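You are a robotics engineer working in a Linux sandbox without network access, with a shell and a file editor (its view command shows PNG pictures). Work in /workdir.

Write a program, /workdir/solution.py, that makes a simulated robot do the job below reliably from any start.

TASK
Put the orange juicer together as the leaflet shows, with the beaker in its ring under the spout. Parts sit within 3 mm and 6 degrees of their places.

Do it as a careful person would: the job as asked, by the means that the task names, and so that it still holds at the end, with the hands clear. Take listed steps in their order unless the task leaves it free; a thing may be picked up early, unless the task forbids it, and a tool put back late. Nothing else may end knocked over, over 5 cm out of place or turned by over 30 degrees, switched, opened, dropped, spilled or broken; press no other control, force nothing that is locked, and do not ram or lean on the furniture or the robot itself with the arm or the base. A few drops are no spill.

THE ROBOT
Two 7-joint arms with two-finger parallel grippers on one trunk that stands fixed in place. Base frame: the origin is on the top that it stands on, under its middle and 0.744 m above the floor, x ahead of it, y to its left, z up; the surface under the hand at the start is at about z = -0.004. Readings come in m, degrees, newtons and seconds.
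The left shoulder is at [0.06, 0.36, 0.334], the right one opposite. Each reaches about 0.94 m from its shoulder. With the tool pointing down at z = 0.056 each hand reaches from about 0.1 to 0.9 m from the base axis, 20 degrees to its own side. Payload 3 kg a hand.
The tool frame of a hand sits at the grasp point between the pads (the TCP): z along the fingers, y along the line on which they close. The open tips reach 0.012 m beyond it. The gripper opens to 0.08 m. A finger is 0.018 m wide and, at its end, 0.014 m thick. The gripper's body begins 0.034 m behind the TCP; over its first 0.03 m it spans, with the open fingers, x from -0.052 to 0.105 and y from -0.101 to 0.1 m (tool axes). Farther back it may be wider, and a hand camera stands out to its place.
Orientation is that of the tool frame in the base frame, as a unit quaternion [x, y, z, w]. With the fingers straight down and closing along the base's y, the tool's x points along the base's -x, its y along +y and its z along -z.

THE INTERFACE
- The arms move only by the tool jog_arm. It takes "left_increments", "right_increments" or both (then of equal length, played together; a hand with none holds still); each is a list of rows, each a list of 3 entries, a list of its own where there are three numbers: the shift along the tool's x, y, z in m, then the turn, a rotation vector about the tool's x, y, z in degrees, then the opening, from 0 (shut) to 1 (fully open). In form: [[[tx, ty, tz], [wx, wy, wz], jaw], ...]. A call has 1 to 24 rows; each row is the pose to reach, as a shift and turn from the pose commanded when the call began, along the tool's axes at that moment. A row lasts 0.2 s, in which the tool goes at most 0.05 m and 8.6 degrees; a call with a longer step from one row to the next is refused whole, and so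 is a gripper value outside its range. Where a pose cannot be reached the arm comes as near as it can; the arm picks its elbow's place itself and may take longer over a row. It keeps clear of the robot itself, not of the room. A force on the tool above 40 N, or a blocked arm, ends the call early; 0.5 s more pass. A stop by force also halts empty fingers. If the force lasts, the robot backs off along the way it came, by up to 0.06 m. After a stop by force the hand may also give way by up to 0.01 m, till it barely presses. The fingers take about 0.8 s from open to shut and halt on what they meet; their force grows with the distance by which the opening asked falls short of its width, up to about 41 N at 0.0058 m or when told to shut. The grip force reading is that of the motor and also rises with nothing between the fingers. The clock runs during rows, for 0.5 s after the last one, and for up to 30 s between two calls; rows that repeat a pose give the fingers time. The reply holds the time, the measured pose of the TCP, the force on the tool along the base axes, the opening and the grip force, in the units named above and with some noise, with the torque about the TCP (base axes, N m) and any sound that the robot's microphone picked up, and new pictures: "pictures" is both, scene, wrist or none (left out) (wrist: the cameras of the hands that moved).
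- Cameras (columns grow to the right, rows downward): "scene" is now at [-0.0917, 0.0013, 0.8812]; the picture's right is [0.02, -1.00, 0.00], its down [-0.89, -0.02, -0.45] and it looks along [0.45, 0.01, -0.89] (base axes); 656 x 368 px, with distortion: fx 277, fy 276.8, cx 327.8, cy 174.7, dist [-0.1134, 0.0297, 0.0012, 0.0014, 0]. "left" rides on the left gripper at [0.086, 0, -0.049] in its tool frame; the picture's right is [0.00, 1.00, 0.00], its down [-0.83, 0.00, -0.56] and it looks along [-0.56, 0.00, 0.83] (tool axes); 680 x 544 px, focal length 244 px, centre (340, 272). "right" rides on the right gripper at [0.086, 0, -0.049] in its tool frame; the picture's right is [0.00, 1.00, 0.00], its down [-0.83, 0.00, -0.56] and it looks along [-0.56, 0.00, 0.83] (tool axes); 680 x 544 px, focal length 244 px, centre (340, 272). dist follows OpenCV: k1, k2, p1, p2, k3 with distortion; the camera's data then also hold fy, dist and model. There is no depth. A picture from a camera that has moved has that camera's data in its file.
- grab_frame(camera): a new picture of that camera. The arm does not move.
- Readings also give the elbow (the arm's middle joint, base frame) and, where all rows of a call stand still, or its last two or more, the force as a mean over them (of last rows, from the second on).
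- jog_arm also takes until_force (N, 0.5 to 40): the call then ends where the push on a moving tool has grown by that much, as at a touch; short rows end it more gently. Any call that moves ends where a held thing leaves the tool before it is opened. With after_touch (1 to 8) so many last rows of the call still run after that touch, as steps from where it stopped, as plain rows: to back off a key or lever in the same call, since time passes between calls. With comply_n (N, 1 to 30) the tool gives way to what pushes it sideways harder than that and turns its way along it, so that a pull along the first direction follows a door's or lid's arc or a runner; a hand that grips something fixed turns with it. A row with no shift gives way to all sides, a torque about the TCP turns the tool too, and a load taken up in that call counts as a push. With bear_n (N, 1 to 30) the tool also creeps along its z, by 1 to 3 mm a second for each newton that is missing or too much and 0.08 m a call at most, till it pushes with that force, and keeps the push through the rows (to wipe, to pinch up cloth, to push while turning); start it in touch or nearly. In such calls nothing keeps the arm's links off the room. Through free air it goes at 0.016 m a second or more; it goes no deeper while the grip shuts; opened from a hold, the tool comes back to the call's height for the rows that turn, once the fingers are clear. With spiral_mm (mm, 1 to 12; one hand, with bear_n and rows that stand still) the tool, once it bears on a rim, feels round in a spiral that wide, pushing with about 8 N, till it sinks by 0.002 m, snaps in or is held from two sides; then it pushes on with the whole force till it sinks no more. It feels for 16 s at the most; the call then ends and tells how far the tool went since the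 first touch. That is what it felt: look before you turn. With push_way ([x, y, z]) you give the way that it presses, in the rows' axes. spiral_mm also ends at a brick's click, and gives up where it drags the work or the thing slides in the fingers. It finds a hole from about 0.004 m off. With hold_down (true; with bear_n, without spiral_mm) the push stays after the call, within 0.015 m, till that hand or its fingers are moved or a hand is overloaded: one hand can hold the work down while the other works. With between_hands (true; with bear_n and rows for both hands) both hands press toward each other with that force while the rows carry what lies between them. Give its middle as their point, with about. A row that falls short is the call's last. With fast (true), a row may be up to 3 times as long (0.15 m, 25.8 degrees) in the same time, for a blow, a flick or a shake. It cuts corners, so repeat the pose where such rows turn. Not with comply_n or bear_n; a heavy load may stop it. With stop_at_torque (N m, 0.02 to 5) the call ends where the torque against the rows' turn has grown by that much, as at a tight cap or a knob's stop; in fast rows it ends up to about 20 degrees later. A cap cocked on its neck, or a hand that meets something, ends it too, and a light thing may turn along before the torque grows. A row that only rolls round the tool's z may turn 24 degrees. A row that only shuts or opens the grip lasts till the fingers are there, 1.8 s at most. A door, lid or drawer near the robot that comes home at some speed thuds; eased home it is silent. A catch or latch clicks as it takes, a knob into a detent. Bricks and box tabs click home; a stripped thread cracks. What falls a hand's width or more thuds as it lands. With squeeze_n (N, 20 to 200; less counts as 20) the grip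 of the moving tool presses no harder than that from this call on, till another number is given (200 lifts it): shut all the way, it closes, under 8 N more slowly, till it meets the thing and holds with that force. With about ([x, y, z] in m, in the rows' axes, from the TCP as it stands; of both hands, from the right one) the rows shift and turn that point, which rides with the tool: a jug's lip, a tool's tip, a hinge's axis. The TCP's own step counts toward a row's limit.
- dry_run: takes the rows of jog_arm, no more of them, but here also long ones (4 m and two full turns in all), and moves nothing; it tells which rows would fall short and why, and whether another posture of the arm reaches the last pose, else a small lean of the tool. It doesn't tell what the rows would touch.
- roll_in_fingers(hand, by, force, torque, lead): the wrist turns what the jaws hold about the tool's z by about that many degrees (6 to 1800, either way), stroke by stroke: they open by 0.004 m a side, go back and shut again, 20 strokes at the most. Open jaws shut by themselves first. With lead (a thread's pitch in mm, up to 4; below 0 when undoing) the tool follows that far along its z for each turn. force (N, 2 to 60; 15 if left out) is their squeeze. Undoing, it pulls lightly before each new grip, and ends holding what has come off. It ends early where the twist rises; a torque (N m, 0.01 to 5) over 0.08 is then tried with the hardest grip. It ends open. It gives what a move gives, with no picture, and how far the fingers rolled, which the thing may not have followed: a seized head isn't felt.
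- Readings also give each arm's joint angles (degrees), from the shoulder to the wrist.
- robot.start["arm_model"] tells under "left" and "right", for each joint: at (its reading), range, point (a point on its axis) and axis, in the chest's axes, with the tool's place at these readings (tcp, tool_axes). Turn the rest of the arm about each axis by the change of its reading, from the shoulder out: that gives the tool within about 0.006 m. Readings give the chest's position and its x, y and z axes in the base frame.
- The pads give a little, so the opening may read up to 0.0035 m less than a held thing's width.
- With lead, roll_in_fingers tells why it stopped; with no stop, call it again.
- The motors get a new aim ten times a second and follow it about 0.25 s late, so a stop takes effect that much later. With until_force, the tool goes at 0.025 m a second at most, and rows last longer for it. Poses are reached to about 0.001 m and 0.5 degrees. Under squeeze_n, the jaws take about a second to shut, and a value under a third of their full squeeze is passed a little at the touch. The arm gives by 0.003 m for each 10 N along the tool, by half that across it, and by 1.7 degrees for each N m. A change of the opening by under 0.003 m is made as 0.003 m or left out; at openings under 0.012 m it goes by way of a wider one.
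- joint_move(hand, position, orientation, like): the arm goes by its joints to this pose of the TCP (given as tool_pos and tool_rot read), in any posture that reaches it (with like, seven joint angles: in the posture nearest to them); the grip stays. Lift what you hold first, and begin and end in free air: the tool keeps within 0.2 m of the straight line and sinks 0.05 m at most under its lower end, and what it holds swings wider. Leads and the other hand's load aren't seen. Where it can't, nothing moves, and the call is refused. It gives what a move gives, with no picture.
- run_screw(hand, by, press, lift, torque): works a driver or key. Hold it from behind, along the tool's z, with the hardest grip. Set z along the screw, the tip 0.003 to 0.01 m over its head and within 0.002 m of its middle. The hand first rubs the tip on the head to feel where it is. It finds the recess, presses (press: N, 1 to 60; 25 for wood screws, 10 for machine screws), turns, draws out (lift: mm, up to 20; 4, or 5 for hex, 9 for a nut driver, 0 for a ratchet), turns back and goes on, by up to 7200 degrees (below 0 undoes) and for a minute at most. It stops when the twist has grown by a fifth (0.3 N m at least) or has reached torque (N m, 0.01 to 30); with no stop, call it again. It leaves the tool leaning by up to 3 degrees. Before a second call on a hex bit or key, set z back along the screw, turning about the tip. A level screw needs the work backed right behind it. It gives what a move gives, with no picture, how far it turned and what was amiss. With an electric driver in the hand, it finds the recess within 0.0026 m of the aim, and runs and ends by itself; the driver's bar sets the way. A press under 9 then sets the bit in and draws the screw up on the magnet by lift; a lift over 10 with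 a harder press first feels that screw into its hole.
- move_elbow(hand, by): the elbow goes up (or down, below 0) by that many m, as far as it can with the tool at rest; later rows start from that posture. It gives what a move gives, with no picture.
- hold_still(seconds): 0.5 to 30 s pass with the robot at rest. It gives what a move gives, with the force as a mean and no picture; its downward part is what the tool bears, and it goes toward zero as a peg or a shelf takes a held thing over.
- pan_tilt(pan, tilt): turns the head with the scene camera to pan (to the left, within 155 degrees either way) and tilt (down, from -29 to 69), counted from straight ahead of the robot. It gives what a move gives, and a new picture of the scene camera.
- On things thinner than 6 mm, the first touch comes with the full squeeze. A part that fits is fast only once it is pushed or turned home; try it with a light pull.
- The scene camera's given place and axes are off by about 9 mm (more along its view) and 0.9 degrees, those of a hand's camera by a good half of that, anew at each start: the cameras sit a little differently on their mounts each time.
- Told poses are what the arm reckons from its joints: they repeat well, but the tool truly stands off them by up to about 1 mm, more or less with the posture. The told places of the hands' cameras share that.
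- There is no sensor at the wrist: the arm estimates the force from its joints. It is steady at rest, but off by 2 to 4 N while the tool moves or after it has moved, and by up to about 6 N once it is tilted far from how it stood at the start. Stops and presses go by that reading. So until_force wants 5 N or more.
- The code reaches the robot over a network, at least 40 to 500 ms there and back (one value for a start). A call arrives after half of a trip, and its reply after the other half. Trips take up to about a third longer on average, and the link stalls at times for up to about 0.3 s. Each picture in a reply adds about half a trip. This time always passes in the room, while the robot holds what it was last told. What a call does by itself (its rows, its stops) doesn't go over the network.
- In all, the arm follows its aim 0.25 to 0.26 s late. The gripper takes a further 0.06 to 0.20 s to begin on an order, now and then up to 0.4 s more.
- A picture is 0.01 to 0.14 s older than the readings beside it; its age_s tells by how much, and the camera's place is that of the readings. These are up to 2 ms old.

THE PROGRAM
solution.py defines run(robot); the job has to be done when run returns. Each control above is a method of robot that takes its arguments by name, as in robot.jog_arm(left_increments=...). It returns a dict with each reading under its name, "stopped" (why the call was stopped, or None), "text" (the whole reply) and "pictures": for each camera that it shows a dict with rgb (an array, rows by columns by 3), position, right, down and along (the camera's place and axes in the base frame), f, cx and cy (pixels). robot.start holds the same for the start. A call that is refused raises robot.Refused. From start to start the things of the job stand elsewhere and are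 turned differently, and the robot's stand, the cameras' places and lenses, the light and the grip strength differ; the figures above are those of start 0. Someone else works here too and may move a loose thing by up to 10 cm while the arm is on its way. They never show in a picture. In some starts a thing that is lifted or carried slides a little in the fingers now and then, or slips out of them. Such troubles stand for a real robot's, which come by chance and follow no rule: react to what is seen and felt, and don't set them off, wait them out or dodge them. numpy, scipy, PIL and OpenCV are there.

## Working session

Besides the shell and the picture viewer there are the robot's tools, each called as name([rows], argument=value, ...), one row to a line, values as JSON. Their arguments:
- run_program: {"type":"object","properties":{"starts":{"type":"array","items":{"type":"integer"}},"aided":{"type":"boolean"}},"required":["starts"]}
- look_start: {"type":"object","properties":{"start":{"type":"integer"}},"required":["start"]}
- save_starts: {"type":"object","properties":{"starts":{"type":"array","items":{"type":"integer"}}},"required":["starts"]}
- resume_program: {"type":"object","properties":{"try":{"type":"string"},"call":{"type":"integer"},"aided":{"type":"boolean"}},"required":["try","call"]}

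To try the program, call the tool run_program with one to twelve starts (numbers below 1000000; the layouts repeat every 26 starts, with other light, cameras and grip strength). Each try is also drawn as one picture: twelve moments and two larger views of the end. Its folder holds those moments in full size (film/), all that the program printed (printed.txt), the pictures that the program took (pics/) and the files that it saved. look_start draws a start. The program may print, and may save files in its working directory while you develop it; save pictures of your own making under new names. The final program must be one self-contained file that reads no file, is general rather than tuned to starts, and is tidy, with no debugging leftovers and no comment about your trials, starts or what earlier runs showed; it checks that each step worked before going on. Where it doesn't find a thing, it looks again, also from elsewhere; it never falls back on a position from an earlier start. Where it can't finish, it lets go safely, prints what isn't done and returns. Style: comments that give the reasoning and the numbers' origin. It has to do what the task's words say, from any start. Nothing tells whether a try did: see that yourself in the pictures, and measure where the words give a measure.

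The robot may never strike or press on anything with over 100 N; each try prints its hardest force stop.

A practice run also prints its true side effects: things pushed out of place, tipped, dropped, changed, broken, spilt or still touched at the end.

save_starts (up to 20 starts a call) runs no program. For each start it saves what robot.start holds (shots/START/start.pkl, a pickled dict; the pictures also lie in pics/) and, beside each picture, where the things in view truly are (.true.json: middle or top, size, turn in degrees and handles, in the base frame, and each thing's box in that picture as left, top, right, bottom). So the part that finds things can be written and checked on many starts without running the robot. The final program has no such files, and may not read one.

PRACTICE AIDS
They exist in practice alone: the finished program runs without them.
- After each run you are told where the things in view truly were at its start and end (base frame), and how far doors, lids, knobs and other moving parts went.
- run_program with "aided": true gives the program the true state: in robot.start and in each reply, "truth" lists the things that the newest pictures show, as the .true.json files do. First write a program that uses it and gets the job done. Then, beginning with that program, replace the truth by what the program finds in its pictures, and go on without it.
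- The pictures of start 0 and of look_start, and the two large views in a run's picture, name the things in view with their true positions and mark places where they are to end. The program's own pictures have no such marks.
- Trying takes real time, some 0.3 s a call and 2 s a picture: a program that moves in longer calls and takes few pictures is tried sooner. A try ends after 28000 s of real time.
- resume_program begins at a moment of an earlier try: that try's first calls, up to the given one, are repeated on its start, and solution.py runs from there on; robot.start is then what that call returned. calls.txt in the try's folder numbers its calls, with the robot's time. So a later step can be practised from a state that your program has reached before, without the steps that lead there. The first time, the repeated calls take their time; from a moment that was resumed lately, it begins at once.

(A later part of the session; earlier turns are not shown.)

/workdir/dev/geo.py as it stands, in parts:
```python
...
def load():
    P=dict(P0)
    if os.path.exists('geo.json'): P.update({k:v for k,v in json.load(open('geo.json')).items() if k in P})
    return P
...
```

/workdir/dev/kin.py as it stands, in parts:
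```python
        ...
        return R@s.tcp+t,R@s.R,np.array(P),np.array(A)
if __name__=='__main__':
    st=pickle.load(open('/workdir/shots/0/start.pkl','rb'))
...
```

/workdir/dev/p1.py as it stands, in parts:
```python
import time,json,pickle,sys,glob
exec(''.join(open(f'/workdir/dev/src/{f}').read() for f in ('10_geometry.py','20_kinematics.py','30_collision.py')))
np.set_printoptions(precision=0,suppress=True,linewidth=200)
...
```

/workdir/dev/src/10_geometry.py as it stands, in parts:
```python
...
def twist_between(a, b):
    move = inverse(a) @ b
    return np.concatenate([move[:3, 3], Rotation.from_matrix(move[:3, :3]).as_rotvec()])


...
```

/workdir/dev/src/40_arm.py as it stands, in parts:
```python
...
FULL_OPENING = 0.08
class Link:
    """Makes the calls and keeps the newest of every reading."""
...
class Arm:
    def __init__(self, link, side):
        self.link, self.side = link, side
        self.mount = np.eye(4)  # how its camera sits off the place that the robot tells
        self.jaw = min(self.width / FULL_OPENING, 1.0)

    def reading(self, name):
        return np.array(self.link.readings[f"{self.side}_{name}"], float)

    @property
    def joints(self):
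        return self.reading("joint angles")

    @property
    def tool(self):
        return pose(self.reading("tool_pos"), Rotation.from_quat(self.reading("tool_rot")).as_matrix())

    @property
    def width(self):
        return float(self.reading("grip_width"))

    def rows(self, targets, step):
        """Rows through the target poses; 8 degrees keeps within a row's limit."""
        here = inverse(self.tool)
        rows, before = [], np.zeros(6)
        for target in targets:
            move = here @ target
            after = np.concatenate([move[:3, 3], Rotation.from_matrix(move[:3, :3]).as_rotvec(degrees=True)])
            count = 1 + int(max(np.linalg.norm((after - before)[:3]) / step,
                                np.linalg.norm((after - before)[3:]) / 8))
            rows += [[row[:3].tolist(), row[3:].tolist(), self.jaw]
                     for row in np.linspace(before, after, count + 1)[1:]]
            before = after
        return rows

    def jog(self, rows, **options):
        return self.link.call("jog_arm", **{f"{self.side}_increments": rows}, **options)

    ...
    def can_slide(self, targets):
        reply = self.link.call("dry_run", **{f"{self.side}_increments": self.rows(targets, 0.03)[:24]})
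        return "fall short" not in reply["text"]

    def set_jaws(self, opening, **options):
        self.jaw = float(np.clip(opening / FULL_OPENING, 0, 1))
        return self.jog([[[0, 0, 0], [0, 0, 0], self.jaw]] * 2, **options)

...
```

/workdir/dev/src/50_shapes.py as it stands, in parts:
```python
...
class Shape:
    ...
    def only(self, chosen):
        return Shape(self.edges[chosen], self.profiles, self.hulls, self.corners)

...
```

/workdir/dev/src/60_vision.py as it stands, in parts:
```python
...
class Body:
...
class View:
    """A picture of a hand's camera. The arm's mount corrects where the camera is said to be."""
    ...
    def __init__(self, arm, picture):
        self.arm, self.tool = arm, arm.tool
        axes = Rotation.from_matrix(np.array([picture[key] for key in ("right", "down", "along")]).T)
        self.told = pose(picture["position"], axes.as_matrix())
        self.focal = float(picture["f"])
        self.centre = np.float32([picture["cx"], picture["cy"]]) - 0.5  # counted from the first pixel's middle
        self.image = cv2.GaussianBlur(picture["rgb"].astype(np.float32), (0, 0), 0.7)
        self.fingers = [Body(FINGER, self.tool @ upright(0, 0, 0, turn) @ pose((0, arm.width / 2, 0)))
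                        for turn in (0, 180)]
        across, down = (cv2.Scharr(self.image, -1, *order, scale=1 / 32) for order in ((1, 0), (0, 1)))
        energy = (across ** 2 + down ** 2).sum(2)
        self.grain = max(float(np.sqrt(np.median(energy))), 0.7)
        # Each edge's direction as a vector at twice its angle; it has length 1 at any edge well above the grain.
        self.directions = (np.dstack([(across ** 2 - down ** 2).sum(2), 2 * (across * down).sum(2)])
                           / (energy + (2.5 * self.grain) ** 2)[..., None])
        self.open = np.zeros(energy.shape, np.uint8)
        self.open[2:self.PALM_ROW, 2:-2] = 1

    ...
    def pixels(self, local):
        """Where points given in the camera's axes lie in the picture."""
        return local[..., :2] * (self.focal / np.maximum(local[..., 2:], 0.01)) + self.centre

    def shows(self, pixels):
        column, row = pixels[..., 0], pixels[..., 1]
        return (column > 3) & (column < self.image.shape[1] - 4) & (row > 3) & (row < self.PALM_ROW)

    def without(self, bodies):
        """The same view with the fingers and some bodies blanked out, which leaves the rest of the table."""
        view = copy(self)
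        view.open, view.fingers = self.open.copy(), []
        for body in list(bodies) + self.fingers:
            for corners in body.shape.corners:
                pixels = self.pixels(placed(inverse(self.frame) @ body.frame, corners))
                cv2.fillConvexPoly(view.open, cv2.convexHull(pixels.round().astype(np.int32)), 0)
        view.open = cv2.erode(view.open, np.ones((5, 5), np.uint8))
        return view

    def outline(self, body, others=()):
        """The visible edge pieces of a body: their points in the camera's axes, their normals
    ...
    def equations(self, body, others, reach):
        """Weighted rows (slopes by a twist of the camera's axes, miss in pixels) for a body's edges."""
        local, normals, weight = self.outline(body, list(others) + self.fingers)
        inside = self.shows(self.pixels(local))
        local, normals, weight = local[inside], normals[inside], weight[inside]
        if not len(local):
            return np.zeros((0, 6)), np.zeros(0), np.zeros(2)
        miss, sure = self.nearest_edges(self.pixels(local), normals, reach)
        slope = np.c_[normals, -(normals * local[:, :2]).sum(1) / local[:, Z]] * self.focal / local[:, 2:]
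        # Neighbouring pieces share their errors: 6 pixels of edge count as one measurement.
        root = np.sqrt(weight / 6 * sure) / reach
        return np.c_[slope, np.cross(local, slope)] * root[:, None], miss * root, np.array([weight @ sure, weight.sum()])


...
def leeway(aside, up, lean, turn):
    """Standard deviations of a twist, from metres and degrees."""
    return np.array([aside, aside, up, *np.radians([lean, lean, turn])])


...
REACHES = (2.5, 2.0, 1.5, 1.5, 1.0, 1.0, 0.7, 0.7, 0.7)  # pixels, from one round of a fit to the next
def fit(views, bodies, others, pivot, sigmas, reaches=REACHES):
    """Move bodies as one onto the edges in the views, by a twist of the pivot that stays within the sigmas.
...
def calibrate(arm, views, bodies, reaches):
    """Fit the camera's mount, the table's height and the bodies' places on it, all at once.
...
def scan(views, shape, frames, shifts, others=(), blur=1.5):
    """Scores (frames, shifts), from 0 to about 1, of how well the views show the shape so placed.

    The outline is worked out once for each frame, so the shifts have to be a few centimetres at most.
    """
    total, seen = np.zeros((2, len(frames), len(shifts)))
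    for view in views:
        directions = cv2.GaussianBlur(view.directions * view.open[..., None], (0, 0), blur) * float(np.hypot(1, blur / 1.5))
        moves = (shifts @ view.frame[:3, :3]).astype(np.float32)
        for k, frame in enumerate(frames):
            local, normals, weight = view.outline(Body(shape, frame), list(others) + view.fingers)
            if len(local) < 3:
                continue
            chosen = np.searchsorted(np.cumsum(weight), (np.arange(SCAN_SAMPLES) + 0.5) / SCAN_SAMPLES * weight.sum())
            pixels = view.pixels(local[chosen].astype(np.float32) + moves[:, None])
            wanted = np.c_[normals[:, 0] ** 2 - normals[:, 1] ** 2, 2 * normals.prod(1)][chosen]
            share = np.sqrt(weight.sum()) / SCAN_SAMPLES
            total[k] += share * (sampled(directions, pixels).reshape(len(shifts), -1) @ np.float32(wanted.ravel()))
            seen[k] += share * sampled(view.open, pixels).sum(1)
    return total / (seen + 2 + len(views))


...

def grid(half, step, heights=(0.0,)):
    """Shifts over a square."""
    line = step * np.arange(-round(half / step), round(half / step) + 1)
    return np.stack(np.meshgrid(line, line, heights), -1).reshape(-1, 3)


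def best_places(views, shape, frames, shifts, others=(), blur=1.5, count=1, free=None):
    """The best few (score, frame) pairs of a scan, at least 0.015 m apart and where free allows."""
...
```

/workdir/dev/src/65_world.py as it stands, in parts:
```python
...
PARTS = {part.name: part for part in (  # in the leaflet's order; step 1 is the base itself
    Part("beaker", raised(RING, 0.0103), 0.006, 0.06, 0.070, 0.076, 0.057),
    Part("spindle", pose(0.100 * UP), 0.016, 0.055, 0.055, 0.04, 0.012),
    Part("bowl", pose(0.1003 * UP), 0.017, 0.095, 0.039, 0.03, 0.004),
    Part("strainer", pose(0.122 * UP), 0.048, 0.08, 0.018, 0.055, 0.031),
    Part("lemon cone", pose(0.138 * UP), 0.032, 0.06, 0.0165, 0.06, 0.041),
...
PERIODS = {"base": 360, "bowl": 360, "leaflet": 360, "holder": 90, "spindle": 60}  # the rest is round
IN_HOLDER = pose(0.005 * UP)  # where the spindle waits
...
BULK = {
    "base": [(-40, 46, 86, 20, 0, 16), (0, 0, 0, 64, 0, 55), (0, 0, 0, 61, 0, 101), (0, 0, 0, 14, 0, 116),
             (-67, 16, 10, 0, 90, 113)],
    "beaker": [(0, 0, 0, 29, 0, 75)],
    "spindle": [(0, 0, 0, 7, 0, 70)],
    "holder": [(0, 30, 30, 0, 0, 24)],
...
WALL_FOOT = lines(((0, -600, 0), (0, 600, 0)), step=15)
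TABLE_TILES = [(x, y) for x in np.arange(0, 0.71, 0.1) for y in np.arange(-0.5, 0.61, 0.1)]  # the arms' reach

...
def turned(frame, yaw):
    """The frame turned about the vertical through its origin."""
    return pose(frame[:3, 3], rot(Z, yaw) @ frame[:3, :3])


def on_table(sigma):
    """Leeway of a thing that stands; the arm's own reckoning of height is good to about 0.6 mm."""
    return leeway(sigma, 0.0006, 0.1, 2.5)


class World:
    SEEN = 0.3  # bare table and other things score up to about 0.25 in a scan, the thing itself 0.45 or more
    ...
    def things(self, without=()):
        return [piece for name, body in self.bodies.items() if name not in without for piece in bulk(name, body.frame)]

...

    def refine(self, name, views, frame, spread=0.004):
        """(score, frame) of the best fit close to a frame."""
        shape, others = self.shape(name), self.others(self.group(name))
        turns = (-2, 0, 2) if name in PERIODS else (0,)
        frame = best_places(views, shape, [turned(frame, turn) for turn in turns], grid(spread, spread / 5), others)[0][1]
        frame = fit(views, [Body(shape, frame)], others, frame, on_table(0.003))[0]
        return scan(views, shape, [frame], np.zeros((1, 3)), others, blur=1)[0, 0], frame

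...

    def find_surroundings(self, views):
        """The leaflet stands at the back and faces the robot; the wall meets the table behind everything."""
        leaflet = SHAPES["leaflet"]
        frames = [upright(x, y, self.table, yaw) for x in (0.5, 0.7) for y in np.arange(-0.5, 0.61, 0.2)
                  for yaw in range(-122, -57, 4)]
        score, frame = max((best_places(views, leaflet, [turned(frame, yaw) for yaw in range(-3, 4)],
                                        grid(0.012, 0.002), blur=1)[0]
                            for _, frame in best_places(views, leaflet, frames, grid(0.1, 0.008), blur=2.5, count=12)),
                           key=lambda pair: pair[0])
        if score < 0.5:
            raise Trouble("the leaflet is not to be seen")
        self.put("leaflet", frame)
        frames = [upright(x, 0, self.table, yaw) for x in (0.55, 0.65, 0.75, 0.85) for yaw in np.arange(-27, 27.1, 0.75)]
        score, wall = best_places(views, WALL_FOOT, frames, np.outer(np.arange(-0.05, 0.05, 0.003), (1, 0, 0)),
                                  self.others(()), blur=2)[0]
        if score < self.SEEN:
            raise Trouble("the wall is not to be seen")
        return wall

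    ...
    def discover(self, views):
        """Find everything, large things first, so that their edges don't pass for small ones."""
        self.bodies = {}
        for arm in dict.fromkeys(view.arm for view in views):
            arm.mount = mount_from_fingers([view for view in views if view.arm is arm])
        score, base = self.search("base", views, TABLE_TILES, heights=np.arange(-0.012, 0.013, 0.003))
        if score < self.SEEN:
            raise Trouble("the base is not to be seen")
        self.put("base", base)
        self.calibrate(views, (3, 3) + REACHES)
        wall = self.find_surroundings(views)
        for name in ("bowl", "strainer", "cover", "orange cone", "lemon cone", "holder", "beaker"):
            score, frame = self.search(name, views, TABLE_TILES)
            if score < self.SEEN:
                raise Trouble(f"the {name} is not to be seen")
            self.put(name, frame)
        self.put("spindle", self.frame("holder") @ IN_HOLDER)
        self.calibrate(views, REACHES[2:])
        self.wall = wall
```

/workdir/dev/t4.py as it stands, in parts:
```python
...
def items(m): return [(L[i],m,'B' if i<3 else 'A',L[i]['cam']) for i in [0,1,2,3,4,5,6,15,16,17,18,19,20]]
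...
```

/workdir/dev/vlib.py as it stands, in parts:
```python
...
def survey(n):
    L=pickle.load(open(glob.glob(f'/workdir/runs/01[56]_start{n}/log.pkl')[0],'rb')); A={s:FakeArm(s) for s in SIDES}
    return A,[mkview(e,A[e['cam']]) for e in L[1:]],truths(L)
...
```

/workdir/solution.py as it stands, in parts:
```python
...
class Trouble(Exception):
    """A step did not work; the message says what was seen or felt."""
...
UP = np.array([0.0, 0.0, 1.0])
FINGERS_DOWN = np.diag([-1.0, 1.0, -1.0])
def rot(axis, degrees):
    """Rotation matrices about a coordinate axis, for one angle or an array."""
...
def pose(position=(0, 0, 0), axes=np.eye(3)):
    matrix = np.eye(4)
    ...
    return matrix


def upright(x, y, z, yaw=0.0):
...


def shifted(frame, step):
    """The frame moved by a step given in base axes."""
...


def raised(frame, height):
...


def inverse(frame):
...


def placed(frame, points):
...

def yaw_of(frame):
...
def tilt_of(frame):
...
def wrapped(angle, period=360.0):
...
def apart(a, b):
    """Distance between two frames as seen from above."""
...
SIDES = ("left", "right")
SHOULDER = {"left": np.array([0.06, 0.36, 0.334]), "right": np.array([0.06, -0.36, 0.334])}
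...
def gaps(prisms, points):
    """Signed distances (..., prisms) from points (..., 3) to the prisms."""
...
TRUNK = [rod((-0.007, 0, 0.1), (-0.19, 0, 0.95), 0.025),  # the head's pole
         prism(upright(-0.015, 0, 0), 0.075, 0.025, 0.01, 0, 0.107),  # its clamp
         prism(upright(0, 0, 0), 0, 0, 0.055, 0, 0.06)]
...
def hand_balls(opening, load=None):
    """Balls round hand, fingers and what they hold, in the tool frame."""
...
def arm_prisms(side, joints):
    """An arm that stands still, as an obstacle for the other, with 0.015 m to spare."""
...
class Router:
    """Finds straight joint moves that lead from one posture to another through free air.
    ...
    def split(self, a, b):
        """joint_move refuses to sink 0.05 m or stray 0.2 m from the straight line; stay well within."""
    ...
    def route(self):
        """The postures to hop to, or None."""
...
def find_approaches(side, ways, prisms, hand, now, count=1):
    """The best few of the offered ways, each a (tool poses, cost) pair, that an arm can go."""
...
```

```bash
cd /workdir/dev/; cp -r src /tmp/src_ctx3; python3 - <<'E'
import re
def sub(f,a,b,n=1):
    s=open(f).read(); assert s.count(a)>=1,(f,a); open(f,'w').write(s.replace(a,b) if n==0 else s.replace(a,b,n))
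v='src/60_vision.py'
sub(v,"""                        for turn in (0, 180)]
        across""","""                        for turn in (0, 180)]
        self.foreground = list(self.fingers)  # and what they hold
        across""")
sub(v,"view.open, view.fingers = self.open.copy(), []","view.open, view.foreground = self.open.copy(), []")
sub(v,"for body in list(bodies) + self.fingers:","for body in list(bodies) + self.foreground:")
sub(v,"self.outline(body, list(others) + self.fingers)","self.outline(body, list(others) + self.foreground)")
sub(v,"list(others) + view.fingers)","list(others) + view.foreground)")
sub(v,"with the fingers and some","with the foreground and some")
a='src/40_arm.py'
sub(a,"""        self.jaw = min(""","""        self.part = self.grip = None  # what it holds, and the tool's pose in that part's frame
        self.jaw = min(""")
sub(a,"""    def rows(self""","""    @property
    def held(self):
        \"\"\"The frame of the part in the hand.\"\"\"
        return self.tool @ inverse(self.grip)

    def rows(self""")
w='src/65_world.py'
s=open(w).read()
i=s.index("    def refine("); j=s.index("    def find_surroundings")
s=s[:i]+'''    def refine(self, name, views, frame):
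        """(score, frame) of the best fit close to a frame."""
        shape, others = self.shape(name), self.others(self.group(name))
        turns = range(-30, 30, 5) if name == "spindle" else (-2, 0, 2) if name in PERIODS else (0,)
        frame = best_places(views, shape, [turned(frame, turn) for turn in turns], grid(0.004, 0.0008), others)[0][1]
        frame = fit(views, [Body(shape, frame)], others, frame, ON_TABLE)[0]
        return score_at(views, shape, frame, others), frame

    def search(self, name, views, tiles, heights=(0.0,)):
        """(score, frame) of the best place for an upright thing on the free parts of some tiles of the table.

        Where a thing has a round body, that is found first, and then its yaw by the rest of it.
        """
        shape, group = self.shape(name), self.group(name)
        others, taken, is_round = self.others(group), self.things(group) + TRUNK, shape.edges["round"]
        body, yaws = (shape.only(is_round), [0]) if is_round.any() else (shape, range(0, PERIODS[name], 23))
        radius = MM * max(max(row[1], row[3]) for row in BULK[name])
        places = best_places([view.without(others) for view in views], body,
                             [upright(x, y, self.table, yaw) for x, y in tiles for yaw in yaws],
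                             grid(0.048, 0.004), blur=1.5 + (len(heights) > 1), count=3,
                             free=lambda places: gaps(taken, places + 0.008 * UP).min(-1) > radius - 0.01)
        found = []
        for _, frame in places:
            frame = best_places(views, body, [frame], grid(0.006, 0.0015, heights), others)[0][1]
            if name in PERIODS:
                frames = [turned(frame, yaw) for yaw in range(0, PERIODS[name], 3)]
                frame = best_places(views, shape.only(~is_round), frames, grid(0, 1), others)[0][1]
            found.append(self.refine(name, views, frame))
        return max(found, key=lambda pair: pair[0])

    def follow(self, name, views, tiles=None):
        """Find a thing where it was or, since someone may have moved it, nearby. False if it isn't seen."""
        score, frame = self.refine(name, views, self.frame(name))
        if score < 0.7:
            other_score, other_frame = self.search(name, views, tiles or grid(0.1, 0.1)[:, :2] + frame[:2, 3])
            if other_score > max(1.25 * score, self.SEEN + 0.1):
                score, frame = other_score, other_frame
        if score > self.SEEN:
            self.put(name, frame)
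        return score > self.SEEN

    def in_plain_view(self, name, view):
        body = Body(self.shape(name), self.frame(name))
        local, _, weight = view.outline(body, self.others(self.group(name)) + view.foreground)
        return weight @ view.shows(view.pixels(local)) > 0.7 * view.outline(body)[2].sum()

'''+s[j:]
s=s.replace('''def on_table(sigma):
    """Leeway of a thing that stands; the arm's own reckoning of height is good to about 0.6 mm."""
    return leeway(sigma, 0.0006, 0.1, 2.5)


''','')
s=s.replace("TABLE_TILES =","ON_TABLE = leeway(0.003, 1e-6, 1e-4, 2.5)  # a thing that stands can only slide and turn\nTABLE_TILES =")
s=s.replace('''        self.put("spindle", self.frame("holder") @ IN_HOLDER)
        self.calibrate(views, REACHES[2:])
''','''        self.calibrate(views, REACHES[2:])
        self.put("spindle", self.frame("holder") @ IN_HOLDER)
''')
open(w,'w').write(s)
sub(v,'''def grid(half''','''def score_at(views, shape, frame, others=()):
    return scan(views, shape, [frame], np.zeros((1, 3)), others, blur=1)[0, 0]


def grid(half''')
E
cat > src/68_plans.py <<'E'
# ---------------------------------------------------------------------------
# Choosing a hand, a grip and the ways to the part and to its seat
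# ---------------------------------------------------------------------------
PARK = np.array([-130.0, -8, 0, 132, 0, 56, 0])  # the hand hangs beside the table, out of the other arm's way
HOVER = 0.07  # from this height over a grip, the camera sees the part and all within 0.1 m of it
PITCHES = ((0,), (15, -15, 28, -28))  # the hand leans only where it can't reach upright
BOWL_WALL = 0.0665  # radius of the middle of the wall


def downward(yaw, pitch=0.0):
    return rot(Z, yaw) @ FINGERS_DOWN @ rot(Y, pitch)


def grips(part, pitch):
    """Tool poses in the part's frame. The bowl is too wide for the jaws, so they take its wall, away from the spout."""
    if part.name == "bowl":
        return [upright(0, 0, 0, bearing) @ pose((0, BOWL_WALL, part.grip), downward(flip, pitch))
                for bearing in range(-135, 136, 15) for flip in (0, 180)]
    return [pose(part.grip * UP, downward(90, pitch))]


def alike(part, frame):
    """Frames in which the part fills the same room."""
    return [frame @ upright(0, 0, 0, turn) for turn in range(0, 360, PERIODS.get(part.name, 15))]


def ways_to_pick(part, frame, grip):
    """The spout tells the bowl's yaw, so it should point to the camera's side, where the wall doesn't hide it."""
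    cost = 0.5 * (1 + grip[Y, X]) * (part.name == "bowl")
    return [([raised(same @ grip, HOVER), same @ grip], cost) for same in alike(part, frame)]


def way_in(part, seat):
    """From the seat to the place over it. The beaker comes from outside, since the fork all but touches its rim."""
    return part.lift * UP - 0.025 * seat[:3, Y] * (part.name == "beaker")


def ways_to_seat(part, seat, grip):
    """The ring tells the base's yaw, so it should lie on the camera's side, where the part doesn't hide it."""
    tools = [same @ grip for same in alike(part, seat)]
    return [([shifted(tool, way_in(part, seat)), tool], 0.3 * (1 + tool[:3, X] @ seat[:3, Y])) for tool in tools]


def load_balls(part, grip):
    """Balls round a held part, in the tool frame."""
    points = SHAPES[part.name].edges["point"]
    points = points[np.unique((points / 0.02).round(), axis=0, return_index=True)[1]]
    return np.c_[placed(inverse(grip), points), np.full(len(points), 0.005)]


E
cat > src/70_job.py <<'E'
# ---------------------------------------------------------------------------
# The job
# ---------------------------------------------------------------------------
SQUEEZE = 40  # N; all parts are rigid
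TOUCH = 7  # N; the force reading is off by up to 4 N in motion
SEATED = 0.002  # a part that misses its seat stays at least 0.003 m too high
MOVED = 0.008  # a thing that is this far from where it was last seen has been moved
SURVEY_HEIGHT = 0.31  # clears the finished juicer and the leaflet
SURVEYS = (((0.37, 0.13),), ((0.27, 0.06), (0.36, 0.32)), ((0.33, 0.0), (0.25, 0.2), (0.3, 0.45)))  # for the left hand
ATTEMPTS = 8


class Slip(Trouble):
    """The part has left the hand."""


class Job:
    def __init__(self, robot):
        self.link = Link(robot)
        self.arms = [Arm(self.link, side) for side in SIDES]
        self.world = World()
        self.rng = np.random.default_rng(0)

    # Moving ----------------------------------------------------------------
    def other(self, arm):
        return self.arms[arm is self.arms[0]]

    def obstacles(self, arm, without=(), parked=False):
        other = self.other(arm)
        return (TRUNK + arm_prisms(other.side, PARK if parked else other.joints)
                + self.world.room() + self.world.things(without))

    def hand(self, arm):
        return hand_balls(arm.width, arm.part and load_balls(arm.part, arm.grip))

    def check_hold(self, arm):
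        if arm.part and arm.width < 0.4 * arm.part.width:
            name, frame, arm.part = arm.part.name, arm.held, None
            self.world.put(name, upright(*frame[:2, 3], self.world.table, yaw_of(frame)))
            raise Slip(f"the {name} slipped out of the fingers")

    def travel(self, arm, goal):
        """Go to a posture through free air. A joint move may end in another posture; then route anew."""
        for _ in range(5):
            hops = Router(arm.side, arm.joints, goal, self.obstacles(arm), self.hand(arm), 0.13, 60, self.rng).route()
            if hops is None:
                return False
            for hop in hops:
                done = arm.hop(hop)
                self.check_hold(arm)
                if hop is hops[-1]:
                    return done
                if not done or np.abs(arm.joints - hop).max() > 10:
                    break
        return False

    def go(self, arm, ways, without=(), hand=None):
        """Go to the beginning of the best of some ways; returns its tool poses, or None."""
        hand = self.hand(arm) if hand is None else hand
        for approach in find_approaches(arm.side, ways, self.obstacles(arm, without), hand, arm.joints, count=4):
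            if self.travel(arm, approach.joints) and (len(approach.tools) == 1 or arm.can_slide(approach.tools[1:])):
                return approach.tools
        return None

    def slide(self, arm, tool, **options):
        """A straight move that has to arrive."""
        stopped = arm.slide(tool, **options)
        self.check_hold(arm)
        if np.linalg.norm(arm.tool[:3, 3] - tool[:3, 3]) > 0.003:
            raise Trouble(f"the {arm.side} hand did not arrive: {stopped}")

    def rise(self, arm, height):
        arm.slide(raised(arm.tool, height))
        self.check_hold(arm)

    def park(self, arm):
        if np.abs(arm.joints - PARK).max() > 15 and not self.travel(arm, PARK):
            raise Trouble(f"the {arm.side} arm finds no way to the side")

    # Looking ---------------------------------------------------------------
    def look(self, arm):
        """A picture is a little older than its readings, so the arm comes to rest first."""
        self.link.call("hold_still", seconds=0.5)
        self.check_hold(arm)
        view = View(arm, self.link.call("grab_frame", camera=arm.side)["pictures"][arm.side])
        if arm.part:
            self.measure_grip(arm, view)
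            view.foreground.append(Body(SHAPES[arm.part.name], arm.held))
        return view

    def measure_grip(self, arm, view):
        """Between flat pads a part can slide along them and swing about the line of closing, and little else."""
        shape, tool = SHAPES[arm.part.name], arm.tool
        swings = [tool @ pose(axes=rot(Y, angle)) @ inverse(arm.grip) for angle in range(-16, 17, 2)]
        slides = grid(0.012, 0.001)[:, [0, 2, 1]] @ tool[:3, :3].T
        loose = arm.part.name == "bowl"
        sigmas = np.array([0.0015, 0.0004, 0.0007, *np.radians([0.5 + 1.5 * loose, 1.5, 0.5 + loose])])
        fits = []
        for trust, frame in ((1.15, arm.held), (1, best_places([view], shape, swings, slides, blur=2)[0][1])):
            body = Body(shape, frame)
            fit([view], [body], (), tool, sigmas)
            fits.append((trust * score_at([view], shape, body.frame), body.frame))
        arm.grip = inverse(max(fits, key=lambda pair: pair[0])[1]) @ tool
        return fits

    def look_round(self, arm, x, y):
        """Views of a place from four sides. The hand's own place varies too, or the calibration couldn't tell its yaw."""
        views, sign = [], np.sign(SHOULDER[arm.side][Y])
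        for yaw, back in ((90, -0.05), (0, 0.0), (-90, 0.05), (180, 0.0)):
            axes = downward(sign * yaw, 10)
            ways = [([pose((x, y, SURVEY_HEIGHT) + back * axes[:, X] * (1, 1, 0) + shift, axes)], 30 * np.linalg.norm(shift))
                    for shift in grid(0.12, 0.06, (0, 0.06))]
            if self.go(arm, ways):
                views.append(self.look(arm))
        return views

    def survey(self, places):
        """Each hand in turn looks its half of the table over."""
        views = []
        for arm in self.arms:
            self.park(self.other(arm))
            arm.set_jaws(FULL_OPENING)
            for x, y in places:
                views += self.look_round(arm, x, y * np.sign(SHOULDER[arm.side][Y]))
        if not views:
            raise Trouble("the hands can't get over the table")
        return views

    def has_stayed(self, arm, name, views):
        """Look at a thing once more, and add the picture to the views. False if it has been moved."""
        world, view = self.world, self.look(arm)
        before = world.frame(name)
        for neighbour in list(world.bodies):
            if (neighbour not in world.installed + [name, "leaflet", "spindle"]
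                    and apart(world.frame(neighbour), before) < 0.25 and world.in_plain_view(neighbour, view)):
                world.follow(neighbour, [view])
        if not world.follow(name, [view]):
            self.rise(arm, 0.05)
            around = self.look_round(arm, *before[:2, 3])
            if not (around and world.follow(name, around)):
                raise Trouble(f"the {name} is not where it was")
            return False
        if apart(world.frame(name), before) > MOVED:
            return False
        views.append(view)
        world.put(name, world.refine(name, views, world.frame(name))[1])
        return True

    # Picking ---------------------------------------------------------------
    def on_axis(self):
        """The parts that the fingers reach into or over at a seat; the grips are chosen to clear them."""
        return [name for name in self.world.installed if name != "beaker"]

    def plans(self, part):
        """(arm, grip) pairs, the best first. Those that don't reach the seat can bring the part nearer."""
        frame, seat, hand, found = self.world.frame(part.name), self.world.seat(part.name), hand_balls(part.opening), []
        for pitches in PITCHES:
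            for arm in self.arms:
                at_part = self.obstacles(arm, [part.name] + self.on_axis() * (apart(frame, seat) < 0.02), parked=True)
                at_seat = self.obstacles(arm, [part.name] + self.on_axis(), parked=True)
                for pitch, grip in ((pitch, grip) for pitch in pitches for grip in grips(part, pitch)):
                    for pick in find_approaches(arm.side, ways_to_pick(part, frame, grip), at_part, hand, PARK):
                        put = find_approaches(arm.side, ways_to_seat(part, seat, grip), at_seat, hand, pick.joints)
                        found.append((pick.cost + (put[0].cost if put else 100) + abs(pitch) / 15, arm, grip))
            found.sort(key=lambda plan: plan[0])
            if found and found[0][0] < 6:
                break
        return found

    def pick(self, arm, part, grip):
        """Take a part. False if it turned out to be elsewhere, which calls for a new plan."""
        world, name, views = self.world, part.name, []
        frame = world.frame(name)
        arm.set_jaws(part.opening)
        without = [name] + self.on_axis() * (apart(frame, world.seat(name)) < 0.02)
        if not self.go(arm, ways_to_pick(part, frame, grip), without):
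            raise Trouble(f"the {arm.side} hand can't get to the {name}")
        clear = MM * max(row[-1] for row in BULK[name]) - part.grip + 0.02
        for height in (clear, 0, 0):
            if not self.has_stayed(arm, name, views):
                self.rise(arm, 0.05 * bool(views))
                return False
            self.slide(arm, raised(self.facing(arm, part, world.frame(name), grip) @ grip, height), until_force=10)
        frame = self.facing(arm, part, world.frame(name), grip)
        arm.set_jaws(0, squeeze_n=SQUEEZE)
        if abs(arm.width - part.width) > 0.0012 + 0.04 * part.width:
            width = arm.width
            arm.set_jaws(part.opening)
            self.rise(arm, HOVER)
            raise Trouble(f"the jaws shut to {width:.4f} m on the {name}")
        del world.bodies[name]
        arm.part, arm.grip = part, grip.copy()
        slack = placed(inverse(frame @ grip), arm.tool[:3, 3]) * (1, 0, 1)  # the jaws centre the part between them
        arm.grip = grip @ pose(slack)
        self.slide(arm, raised(arm.tool, HOVER))
        self.look(arm)
        return True

    def facing(self, arm, part, frame, grip):
        """Of the frames in which the part fills the same room, the one that takes the least turn of the hand."""
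        turn = yaw_of(inverse(frame) @ arm.tool @ inverse(grip))
        return frame @ upright(0, 0, 0, turn - (wrapped(turn, PERIODS[part.name]) if part.name in PERIODS else 0))

    # Fitting ---------------------------------------------------------------
    def bring(self, arm):
        """Carry the part to just over its seat, steering by pictures of both."""
        world, part = self.world, arm.part
        for _ in range(4):
            if not self.go(arm, ways_to_seat(part, world.seat(part.name), arm.grip), self.on_axis(), hand_balls(part.opening)):
                raise Trouble(f"the {arm.side} hand can't bring the {part.name} to its seat")
            views = []
            for gap in (0.012, 0.003):
                if not self.has_stayed(arm, "base", views):
                    self.rise(arm, part.lift * bool(views))
                    break
                seat = world.seat(part.name)
                aside = way_in(part, seat) * (1, 1, 0) * (gap - 0.003) / part.lift
                self.slide(arm, shifted(self.facing(arm, part, seat, arm.grip) @ arm.grip, aside + (part.entry + gap) * UP),
                           until_force=10)
            else:
                return
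        raise Trouble("the base doesn't stay in its place")

    def height(self, arm):
        """How far the held part is over its seat."""
        self.check_hold(arm)
        return arm.held[Z, 3] - self.world.seat(arm.part.name)[Z, 3]

    def lower(self, arm, depth):
        arm.slide(raised(arm.tool, -depth - 0.008), step=0.01, until_force=TOUCH)

    def insert(self, arm):
        part, still = arm.part, [[[0, 0, 0], [0, 0, 0], 0]] * 10
        turns = {"lemon cone": (8, -16, 24, -32, 40, -48, 54), "spindle": (5, -10, 15, -20), "bowl": (2.5, -5, 7.5, -10)}
        for turn in (0,) + turns.get(part.name, ()):
            if turn:
                self.rise(arm, 0.003)
                self.slide(arm, turned(arm.held, turn) @ arm.grip, stop_at_torque=0.4)
            self.lower(arm, self.height(arm))
            if self.height(arm) > SEATED and not (part.name == "lemon cone" and 0.025 < self.height(arm) < 0.030):
                arm.jog(still, bear_n=12, spiral_mm=3)
                self.lower(arm, self.height(arm))
            if self.height(arm) < SEATED:
                arm.jog(still, bear_n=12)
                return
        raise Trouble(f"the {part.name} stays {self.height(arm):.3f} m over its seat")

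    def release(self, arm, frame):
        part, arm.part = arm.part, None
        self.world.put(part.name, frame)
        arm.set_jaws(part.opening)
        self.rise(arm, HOVER)

    def fit_in(self, arm):
        world, part = self.world, arm.part
        for tries_left in (2, 1, 0):
            self.bring(arm)
            try:
                self.insert(arm)
                break
            except Trouble as trouble:
                if arm.part:
                    self.rise(arm, part.lift - self.height(arm))
                if not (arm.part and tries_left):
                    raise
                print(f"Trying again: {trouble}.")
        self.release(arm, self.facing(arm, part, world.seat(part.name), arm.grip))
        world.installed.append(part.name)
        self.has_stayed(arm, "base", [])

    def set_down(self, arm):
        """Stand the held part on a free spot, by preference in the middle, where both hands reach."""
        part, spots = arm.part, grid(0.3, 0.03) + (0.33, 0, self.world.table)
        room = gaps(self.world.things() + TRUNK, spots + 0.008 * UP).min(1) - np.abs(SHAPES[part.name].edges["point"][:, :2]).max()
        cost = 10 * np.linalg.norm(spots - spots.mean(0), axis=1) - 40 * np.minimum(room, 0.08)
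        ways = [([raised(tool, 0.1), raised(tool, 0.012)], cost[k]) for k in np.argsort(cost)[:12] if room[k] > 0.015
                for tool in (upright(*spots[k], yaw) @ arm.grip for yaw in range(0, 360, 30))]
        if not self.go(arm, ways):
            raise Trouble(f"there is no room to put the {part.name} down")
        self.lower(arm, arm.held[Z, 3] - self.world.table)
        self.check_hold(arm)
        self.release(arm, upright(*arm.held[:2, 3], self.world.table, yaw_of(arm.held)))

    # The whole -------------------------------------------------------------
    def begin(self):
        """Draw the hands back from the wall, which isn't found yet, and look the table over."""
        for arm in self.arms:
            arm.hop(np.array([arm.joints[0], -28, 0, 146, 0, 62, arm.joints[6]]))
        for places in SURVEYS:
            try:
                return self.world.discover(self.survey(places))
            except Trouble as trouble:
                print(f"Looking again: {trouble}.")
        raise Trouble("not everything was found")

    def take_stock(self, name):
        for places in SURVEYS:
            views = self.survey(places)
            missing = [thing for thing in list(self.world.bodies) if thing not in self.world.installed + ["leaflet"]
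                       and not self.world.follow(thing, views, TABLE_TILES)]
            if name not in missing and "base" not in missing:
                return
        raise Trouble(f"not found: {', '.join(missing)}")

    def install(self, part):
        for _ in range(ATTEMPTS):
            plans = self.plans(part)
            if not plans:
                raise Trouble(f"no hand reaches the {part.name}")
            _, arm, grip = plans[0]
            try:
                self.park(self.other(arm))
                if self.pick(arm, part, grip):
                    return self.fit_in(arm)
            except Trouble as trouble:
                print(f"Trying again: {trouble}.")
                self.rise(arm, 0.05)
                if arm.part:
                    self.set_down(arm)
                self.take_stock(part.name)
        raise Trouble(f"the {part.name} did not go in")


def run(robot):
    job = Job(robot)
    try:
        job.begin()
        for part in PARTS.values():
            job.install(part)
        for arm in job.arms:
            job.park(arm)
        print("The juicer is put together.")
    except Trouble as trouble:
        print(f"Not done: {trouble}.")
E
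cat > tail.py <<'E'


# ---- development only
import pickle,time,traceback
np.set_printoptions(precision=1,suppress=True,linewidth=200)
NAMES={'juicer base':'base','juice beaker':'beaker','drive spindle':'spindle','spindle holder':'holder','juicer bowl':'bowl','pulp strainer':'strainer','lemon cone':'lemon cone','orange cone':'orange cone','dust cover':'cover','leaflet':'leaflet'}
LOG=[]; TR={}; OUT=[]
def P(*a): OUT.append(f'[{len(LOG)-1}] '+' '.join(f'{x:.2f}' if isinstance(x,(float,np.floating)) else str(x) for x in a)); ECHO and print(OUT[-1],flush=True)
ECHO=False
def tfr(n):
    t=TR[n]; return upright(*t['centre'][:2],t['foot_top_z'][0],t['yaw'])@pose((0,{'base':0.04,'bowl':0.0155}.get(n,0),0))
def err(n,f):
    if n not in TR: return f'{f[:3,3]*1000} yaw {yaw_of(f):.1f} tilt {tilt_of(f):.1f}'
    return f"err {(f-tfr(n))[:3,3]*1000}"+(f" yaw {wrapped(yaw_of(f)-TR[n]['yaw'],PERIODS[n]):.1f}" if n in PERIODS else '')+(f" tilt {tilt_of(f):.1f}/{TR[n]['tilt']}" if tilt_of(f)>0.2 or TR[n]['tilt'] else '')
def note(c,a,r):
    LOG.append((c,a,r if isinstance(r,str) else {**r,'pictures':{k:{q:v for q,v in p.items() if q!='rgb'} for k,p in (r.get('pictures') or {}).items()}}))
    if isinstance(r,str): return P('REFUSED',c,r[:150])
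    for t in r.get('truth',[]) if c in('grab_frame','start') else []:
        if t['name'] in NAMES: TR[NAMES[t['name']]]=t
    if r.get('stopped') and 'as much as' not in r['stopped']: P('STOPPED',c,r['stopped'][:200])
    if 'spiral_mm' in a: P('spiral',[l[:160] for l in r['text'].split('\n') if not l.startswith(('left','right','chest','head','time','truth'))])
def wrap(cls,name,after,before=None):
    f=getattr(cls,name)
    def g(*a,**k):
        b=before(*a,**k) if before else None; r=f(*a,**k); after and after(r,b,*a,**k); return r
    setattr(cls,name,g)
_call=Link.call
def call(s,c,**a):
    try: r=_call(s,c,**a)
    except s.robot.Refused as e: note(c,a,str(e)); raise
    note(c,a,r); return r
Link.call=call
SC=[]
wrap(World,'refine',lambda r,b,*a,**k:SC.append(round(float(r[0]),2)))
def fol(r,b,w,n,v,*a,**k):
    d=apart(b,w.frame(n))*1000
    if n in CUR or d>5 or not r: P('   follow',n,len(v),r,SC[:],f'moved {d:.1f}',err(n,w.frame(n)))
CUR=['base','']
wrap(World,'follow',fol,lambda w,n,*a,**k:(SC.clear(),w.frame(n))[1])
wrap(World,'discover',lambda r,b,w,v:P('discover',len(v),w.table*1000,*[f'\n      {n} {err(n,w.frame(n))}' for n in w.bodies],[mm6(twist_between(np.eye(4),x.mount)) for x in dict.fromkeys(q.arm for q in v)]))
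def mm6(t): return np.r_[t[:3]*1000,np.degrees(t[3:])]
wrap(Job,'measure_grip',lambda r,b,j,a,v:P('   grip',*[x[0] for x in r or []],'change',mm6(twist_between(np.eye(4),inverse(a.grip)@b)),'w',a.width*1000,err(a.part.name,a.held)),lambda j,a,v:a.grip)
wrap(Job,'plans',lambda r,b,j,p,*a:(CUR.__setitem__(1,p.name),P('PLAN',p.name,len(r),[(round(float(c),1),a.side,round(tilt_of(g@pose(axes=FINGERS_DOWN)))) for c,a,g in r[:2]],'cpu',round(time.process_time()-b),'t',j.link.readings['time'])),lambda *a:time.process_time())
wrap(Job,'lower',lambda r,b,j,a,d:a.part and P('   lower',(a.held-j.world.seat(a.part.name))[:3,3]*1000,'F',a.reading('force')))
wrap(Job,'travel',lambda r,b,j,a,g:(not r or len(LOG)-b>3) and P('   travel',a.side,r,len(LOG)-b,g.round()),lambda *a:len(LOG))
wrap(Arm,'can_slide',lambda r,b,a,t:r or P('   CANNOT SLIDE',a.link.readings['text'][:300]))
_run=run; _print=print
def print(*a,**k):
    _print(*a,**k)
    if not k: OUT.append(f'[{len(LOG)-1}] >>> '+' '.join(map(str,a)))
def run(robot):
    note('start',{},robot.start)
    try: _run(robot)
    except Exception: print(traceback.format_exc()[-1200:])
    finally:
        P('END cpu',time.process_time()); pickle.dump(LOG,open('log.pkl','wb')); open('dev.txt','w').write('\n'.join(OUT)+'\n')
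E
cat > build.sh <<'E'
cd /workdir/dev
if [ "$1" = final ]; then cat src/*.py > ../solution.py; else cat src/*.py tail.py $1 > ../solution.py; fi
python3 -m pyflakes ../solution.py 2>/dev/null; python3 -c "import ast;ast.parse(open('/workdir/solution.py').read())"
E
cat > src/00_head.py <<'E'
"""Put the orange juicer together as its leaflet shows."""
E
sh build.sh; python3 -m pyflakes --version; cat ../runs/016_start28/calls.txt | head -5
```

```text
1 1.5 s joint_move
2 4.0 s joint_move
3 7.7 s joint_move
4 11.6 s joint_move
5 13.6 s joint_move
python3.13: No module named pyflakes
```

run_program(starts=[0], aided=true)

```text
start 0: the program ran to its end; ended at 60 s after 37 calls; force stops 0; side effects: none; picture: runs/017_start0/film.png
truly, at the start (base frame, m): juicer base middle [0.372, 0.024, 0.054], turned 88.0 degrees; juice beaker middle [0.39, -0.131, 0.034], turned 159.0 degrees; drive spindle middle [0.316, 0.195, 0.036], turned -61.0 degrees; juicer bowl middle [0.376, 0.386, 0.019], turned -148.0 degrees; pulp strainer middle [0.195, -0.236, 0.004], turned -36.0 degrees; lemon cone middle [0.207, 0.285, 0.018], turned 84.0 degrees; orange cone middle [0.167, 0.168, 0.023], turned -88.0 degrees; dust cover middle [0.472, -0.28, 0.04], turned -16.0 degrees; leaflet middle [0.613, 0.338, 0.129], turned -88.0 degrees; spindle holder middle [0.316, 0.195, 0.008], turned -61.0 degrees
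truly, at the end (base frame, m): juicer base middle [0.372, 0.024, 0.054], turned 88.0 degrees; juice beaker middle [0.39, -0.131, 0.034], turned 159.0 degrees; drive spindle middle [0.316, 0.195, 0.036], turned -61.0 degrees; juicer bowl middle [0.376, 0.386, 0.019], turned -148.0 degrees; pulp strainer middle [0.195, -0.236, 0.004], turned -36.0 degrees; lemon cone middle [0.207, 0.285, 0.018], turned 84.0 degrees; orange cone middle [0.167, 0.168, 0.023], turned -88.0 degrees; dust cover middle [0.472, -0.28, 0.04], turned -16.0 degrees; spindle holder middle [0.316, 0.195, 0.008], turned -61.0 degrees
Traceback (most recent call last):
  File "solution.py", line 1596, in run
    try: _run(robot)
         ~~~~^^^^^^^
  File "solution.py", line 1538, in run
    job.install(part)
    ~~~~~~~~~~~^^^^^^
  File "solution.py", line 1516, in install
    plans = self.plans(part)
  File "solution.py", line 1568, in g
    b=before(*a,**k) if before else None; r=f(*a,**k); after and after(r,b,*a,**k); return r
                                            ~^^^^^^^^
  File "solution.py", line 1368, in plans
    at_part = self.obstacles(arm, [part.name] + self.on_axis() * (apart(frame, seat) < 0.02), parked=True)
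                                                ~~~~~~~~~~~~~~~^~~~~~~~~~~~~~~~~~~~~~~~~~~~~
TypeError: can't multiply sequence by non-int of type 'numpy.bool'
```

```bash
cd /workdir/dev/; cat > ed.py <<'E'
def sub(f,a,b,n=1):
    f='/workdir/dev/'+f; s=open(f).read(); assert s.count(a)>=1,(f,a); assert n==0 or s.count(a)==1,('many',f,a); open(f,'w').write(s.replace(a,b))
def between(f,a,b,new):
    f='/workdir/dev/'+f; s=open(f).read(); i=s.index(a); j=s.index(b,i+1) if b else len(s); open(f,'w').write(s[:i]+new+s[j:])
G,K,C,A,S,V,W,PL,J=['src/'+x for x in ('10_geometry.py','20_kinematics.py','30_collision.py','40_arm.py','50_shapes.py','60_vision.py','65_world.py','68_plans.py','70_job.py')]
E
python3 - <<'E'
from ed import *
between(J,"    def on_axis(self)","    def plans",'''    def stacked_at(self, frame):
        """The parts that the fingers reach into or over at a place; the grips are chosen to clear them."""
        return [name for name in PARTS if name in self.world.bodies and apart(self.world.frame(name), frame) < 0.01]

''')
sub(J,"[part.name] + self.on_axis() * (apart(frame, seat) < 0.02)","self.stacked_at(frame)")
sub(J,"[part.name] + self.on_axis(), parked","[part.name] + self.stacked_at(seat), parked")
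sub(J,"""        without = [name] + self.on_axis() * (apart(frame, world.seat(name)) < 0.02)
""","")
sub(J,"grip), without):","grip), self.stacked_at(frame)):")
sub(J,"""            if not self.go(arm, ways_to_seat(part, world.seat(part.name), arm.grip), self.on_axis(),""","""            seat = world.seat(part.name)
            if not self.go(arm, ways_to_seat(part, seat, arm.grip), self.stacked_at(seat),""")
E
cat > replay.py <<'E'
# replays a try's replies into the current source; stops where the calls differ
import glob,sys,os,pickle
def source(): return ''.join(open(f).read() for f in sorted(glob.glob('/workdir/dev/src/*.py'))+['/workdir/dev/tail.py'])
class End(BaseException): pass
def folder(n): return glob.glob(f'/workdir/runs/*{n}')[-1]
def reply(d,L,i):
    import cv2
    c,a,r=L[i]; r=dict(r); r['pictures']={k:dict(p) for k,p in r['pictures'].items()}
    for k,p in r['pictures'].items():
        fs=sorted(glob.glob(f'{d}/pics/*_{k}.png')); n=sum(1 for e in L[:i] if not isinstance(e[2],str) and k in e[2]['pictures'])
        n-=sum(1 for e in L if not isinstance(e[2],str) and k in e[2]['pictures'])-len(fs)
        p['file']=fs[n] if fs else None
        p['rgb']=cv2.imread(fs[n])[...,::-1].copy() if fs and n>=0 else None
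    return r
class Robot:
    class Refused(Exception): pass
    def __init__(s,n,upto=10**9): s.d=folder(n); s.L=pickle.load(open(s.d+'/log.pkl','rb')); s.i=0; s.start=reply(s.d,s.L,0); s.upto=upto
    def __getattr__(s,c):
        def f(**a):
            s.i+=1
            if s.i>=len(s.L) or s.i>s.upto or s.L[s.i][0]!=c: raise End(f'at {s.i}: {c}')
            if isinstance(s.L[s.i][2],str): raise s.Refused(s.L[s.i][2])
            return reply(s.d,s.L,s.i)
        return f
def replay(n,upto=10**9,own=False,echo=True):
    src=open(folder(n)+'/solution.py').read() if own else source(); fn=f'/tmp/rp{os.getpid()}.py'; open(fn,'w').write(src)
    import importlib.util; sp=importlib.util.spec_from_file_location('rp',fn); m=importlib.util.module_from_spec(sp); sys.modules['rp']=m; sp.loader.exec_module(m)
    m.ECHO=echo; R=Robot(n,upto); jobs=[]; m.wrap(m.Job,'__init__',lambda r,b,j,*a:jobs.append(j)); m.note('start',{},R.start)
    try: m._run(R)
    except End as e: print('END',e)
    return m,jobs[0]
if __name__=='__main__': replay(sys.argv[1],own='own' in sys.argv)
E
cat ../runs/017_start0/dev.txt | head -20; ls ../runs/017_start0/pics | head -30 | tr '\n' ' '; OMP_NUM_THREADS=1 python3 replay.py 017_start0 | tail -4; sh build.sh
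```

```text
[22]    travel left True 4 [-130.   -8.    0.  132.    0.   56.    0.]
[37] discover 8 -3.47 
      base err [-0.4 -0.6  0.5] yaw -0.2 
      leaflet err [-1.   0.   0.6] yaw 0.0 
      bowl err [-1.2  0.   0.5] yaw 2.2 
      strainer err [ 0.1 -0.4  0.5] 
      cover err [0.5 0.4 0.5] 
      orange cone err [-0.3 -0.7  0.5] 
      lemon cone err [-0.4 -0.8  0.5] 
      holder err [-0.5  0.1  0.5] yaw 0.1 
      beaker err [ 0.  -0.   0.5] 
      spindle err [-0.5  0.1  0.5] yaw -29.9 [array([ 2.4,  0.3, -0.1,  0.1, -0.2, -0.4]), array([-8.8, -2.2,  0.3,  0.3, -0.1,  0.1])]
[37] >>> Traceback (most recent call last):
  File "solution.py", line 1596, in run
    try: _run(robot)
         ~~~~^^^^^^^
  File "solution.py", line 1538, in run
    job.install(part)
    ~~~~~~~~~~~^^^^^^
  File "solution.py", line 1516, in install
000_left.json 000_left.png 000_right.json 000_right.png 000_scene.json 000_scene.png 011_left.json 011_left.png 015_left.json 015_left.png 019_left.json 019_left.png 022_left.json 022_left.png 035_right.json 035_right.png 039_right.json 039_right.png 043_right.json 043_right.png 046_right.json 046_right.png       beaker err [ 0.  -0.   0.5] 
      spindle err [-0.5  0.1  0.5] yaw -29.9 [array([ 2.4,  0.3, -0.1,  0.1, -0.2, -0.4]), array([-8.8, -2.2,  0.3,  0.3, -0.1,  0.1])]
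[37] PLAN beaker 2 [(1.5, 'right', 0), (1.8, 'left', 0)] cpu 0 t 60.00
END at 38: jog_arm
```

run_program(starts=[0], aided=true)

```text
start 0: the program ran to its end; ended at 525 s after 338 calls; force stops 0; side effects: none; picture: runs/018_start0/film.png
truly, at the start (base frame, m): juicer base middle [0.372, 0.024, 0.054], turned 88.0 degrees; juice beaker middle [0.39, -0.131, 0.034], turned 159.0 degrees; drive spindle middle [0.316, 0.195, 0.036], turned -61.0 degrees; juicer bowl middle [0.376, 0.386, 0.019], turned -148.0 degrees; pulp strainer middle [0.195, -0.236, 0.004], turned -36.0 degrees; lemon cone middle [0.207, 0.285, 0.018], turned 84.0 degrees; orange cone middle [0.167, 0.168, 0.023], turned -88.0 degrees; dust cover middle [0.472, -0.28, 0.04], turned -16.0 degrees; leaflet middle [0.613, 0.338, 0.129], turned -88.0 degrees; spindle holder middle [0.316, 0.195, 0.008], turned -61.0 degrees
truly, at the end (base frame, m): juicer base middle [0.372, 0.024, 0.054], turned 88.0 degrees; juice beaker middle [0.442, 0.021, 0.044], turned -177.0 degrees; drive spindle middle [0.332, 0.025, 0.131], turned -151.0 degrees; juicer bowl middle [0.348, 0.023, 0.119], turned 88.0 degrees; pulp strainer middle [0.332, 0.024, 0.126], turned -30.0 degrees; lemon cone middle [0.333, 0.025, 0.156], turned 149.0 degrees; orange cone middle [0.333, 0.025, 0.164], turned -121.0 degrees; dust cover middle [0.333, 0.025, 0.178], turned 24.0 degrees
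Trying again: the right hand did not arrive: stopped in row 1 (right hand): the force on the tool changed by as much as was asked; the commanded pose now lies on the row's line, as far along as the tool got.
The juicer is put together.
```

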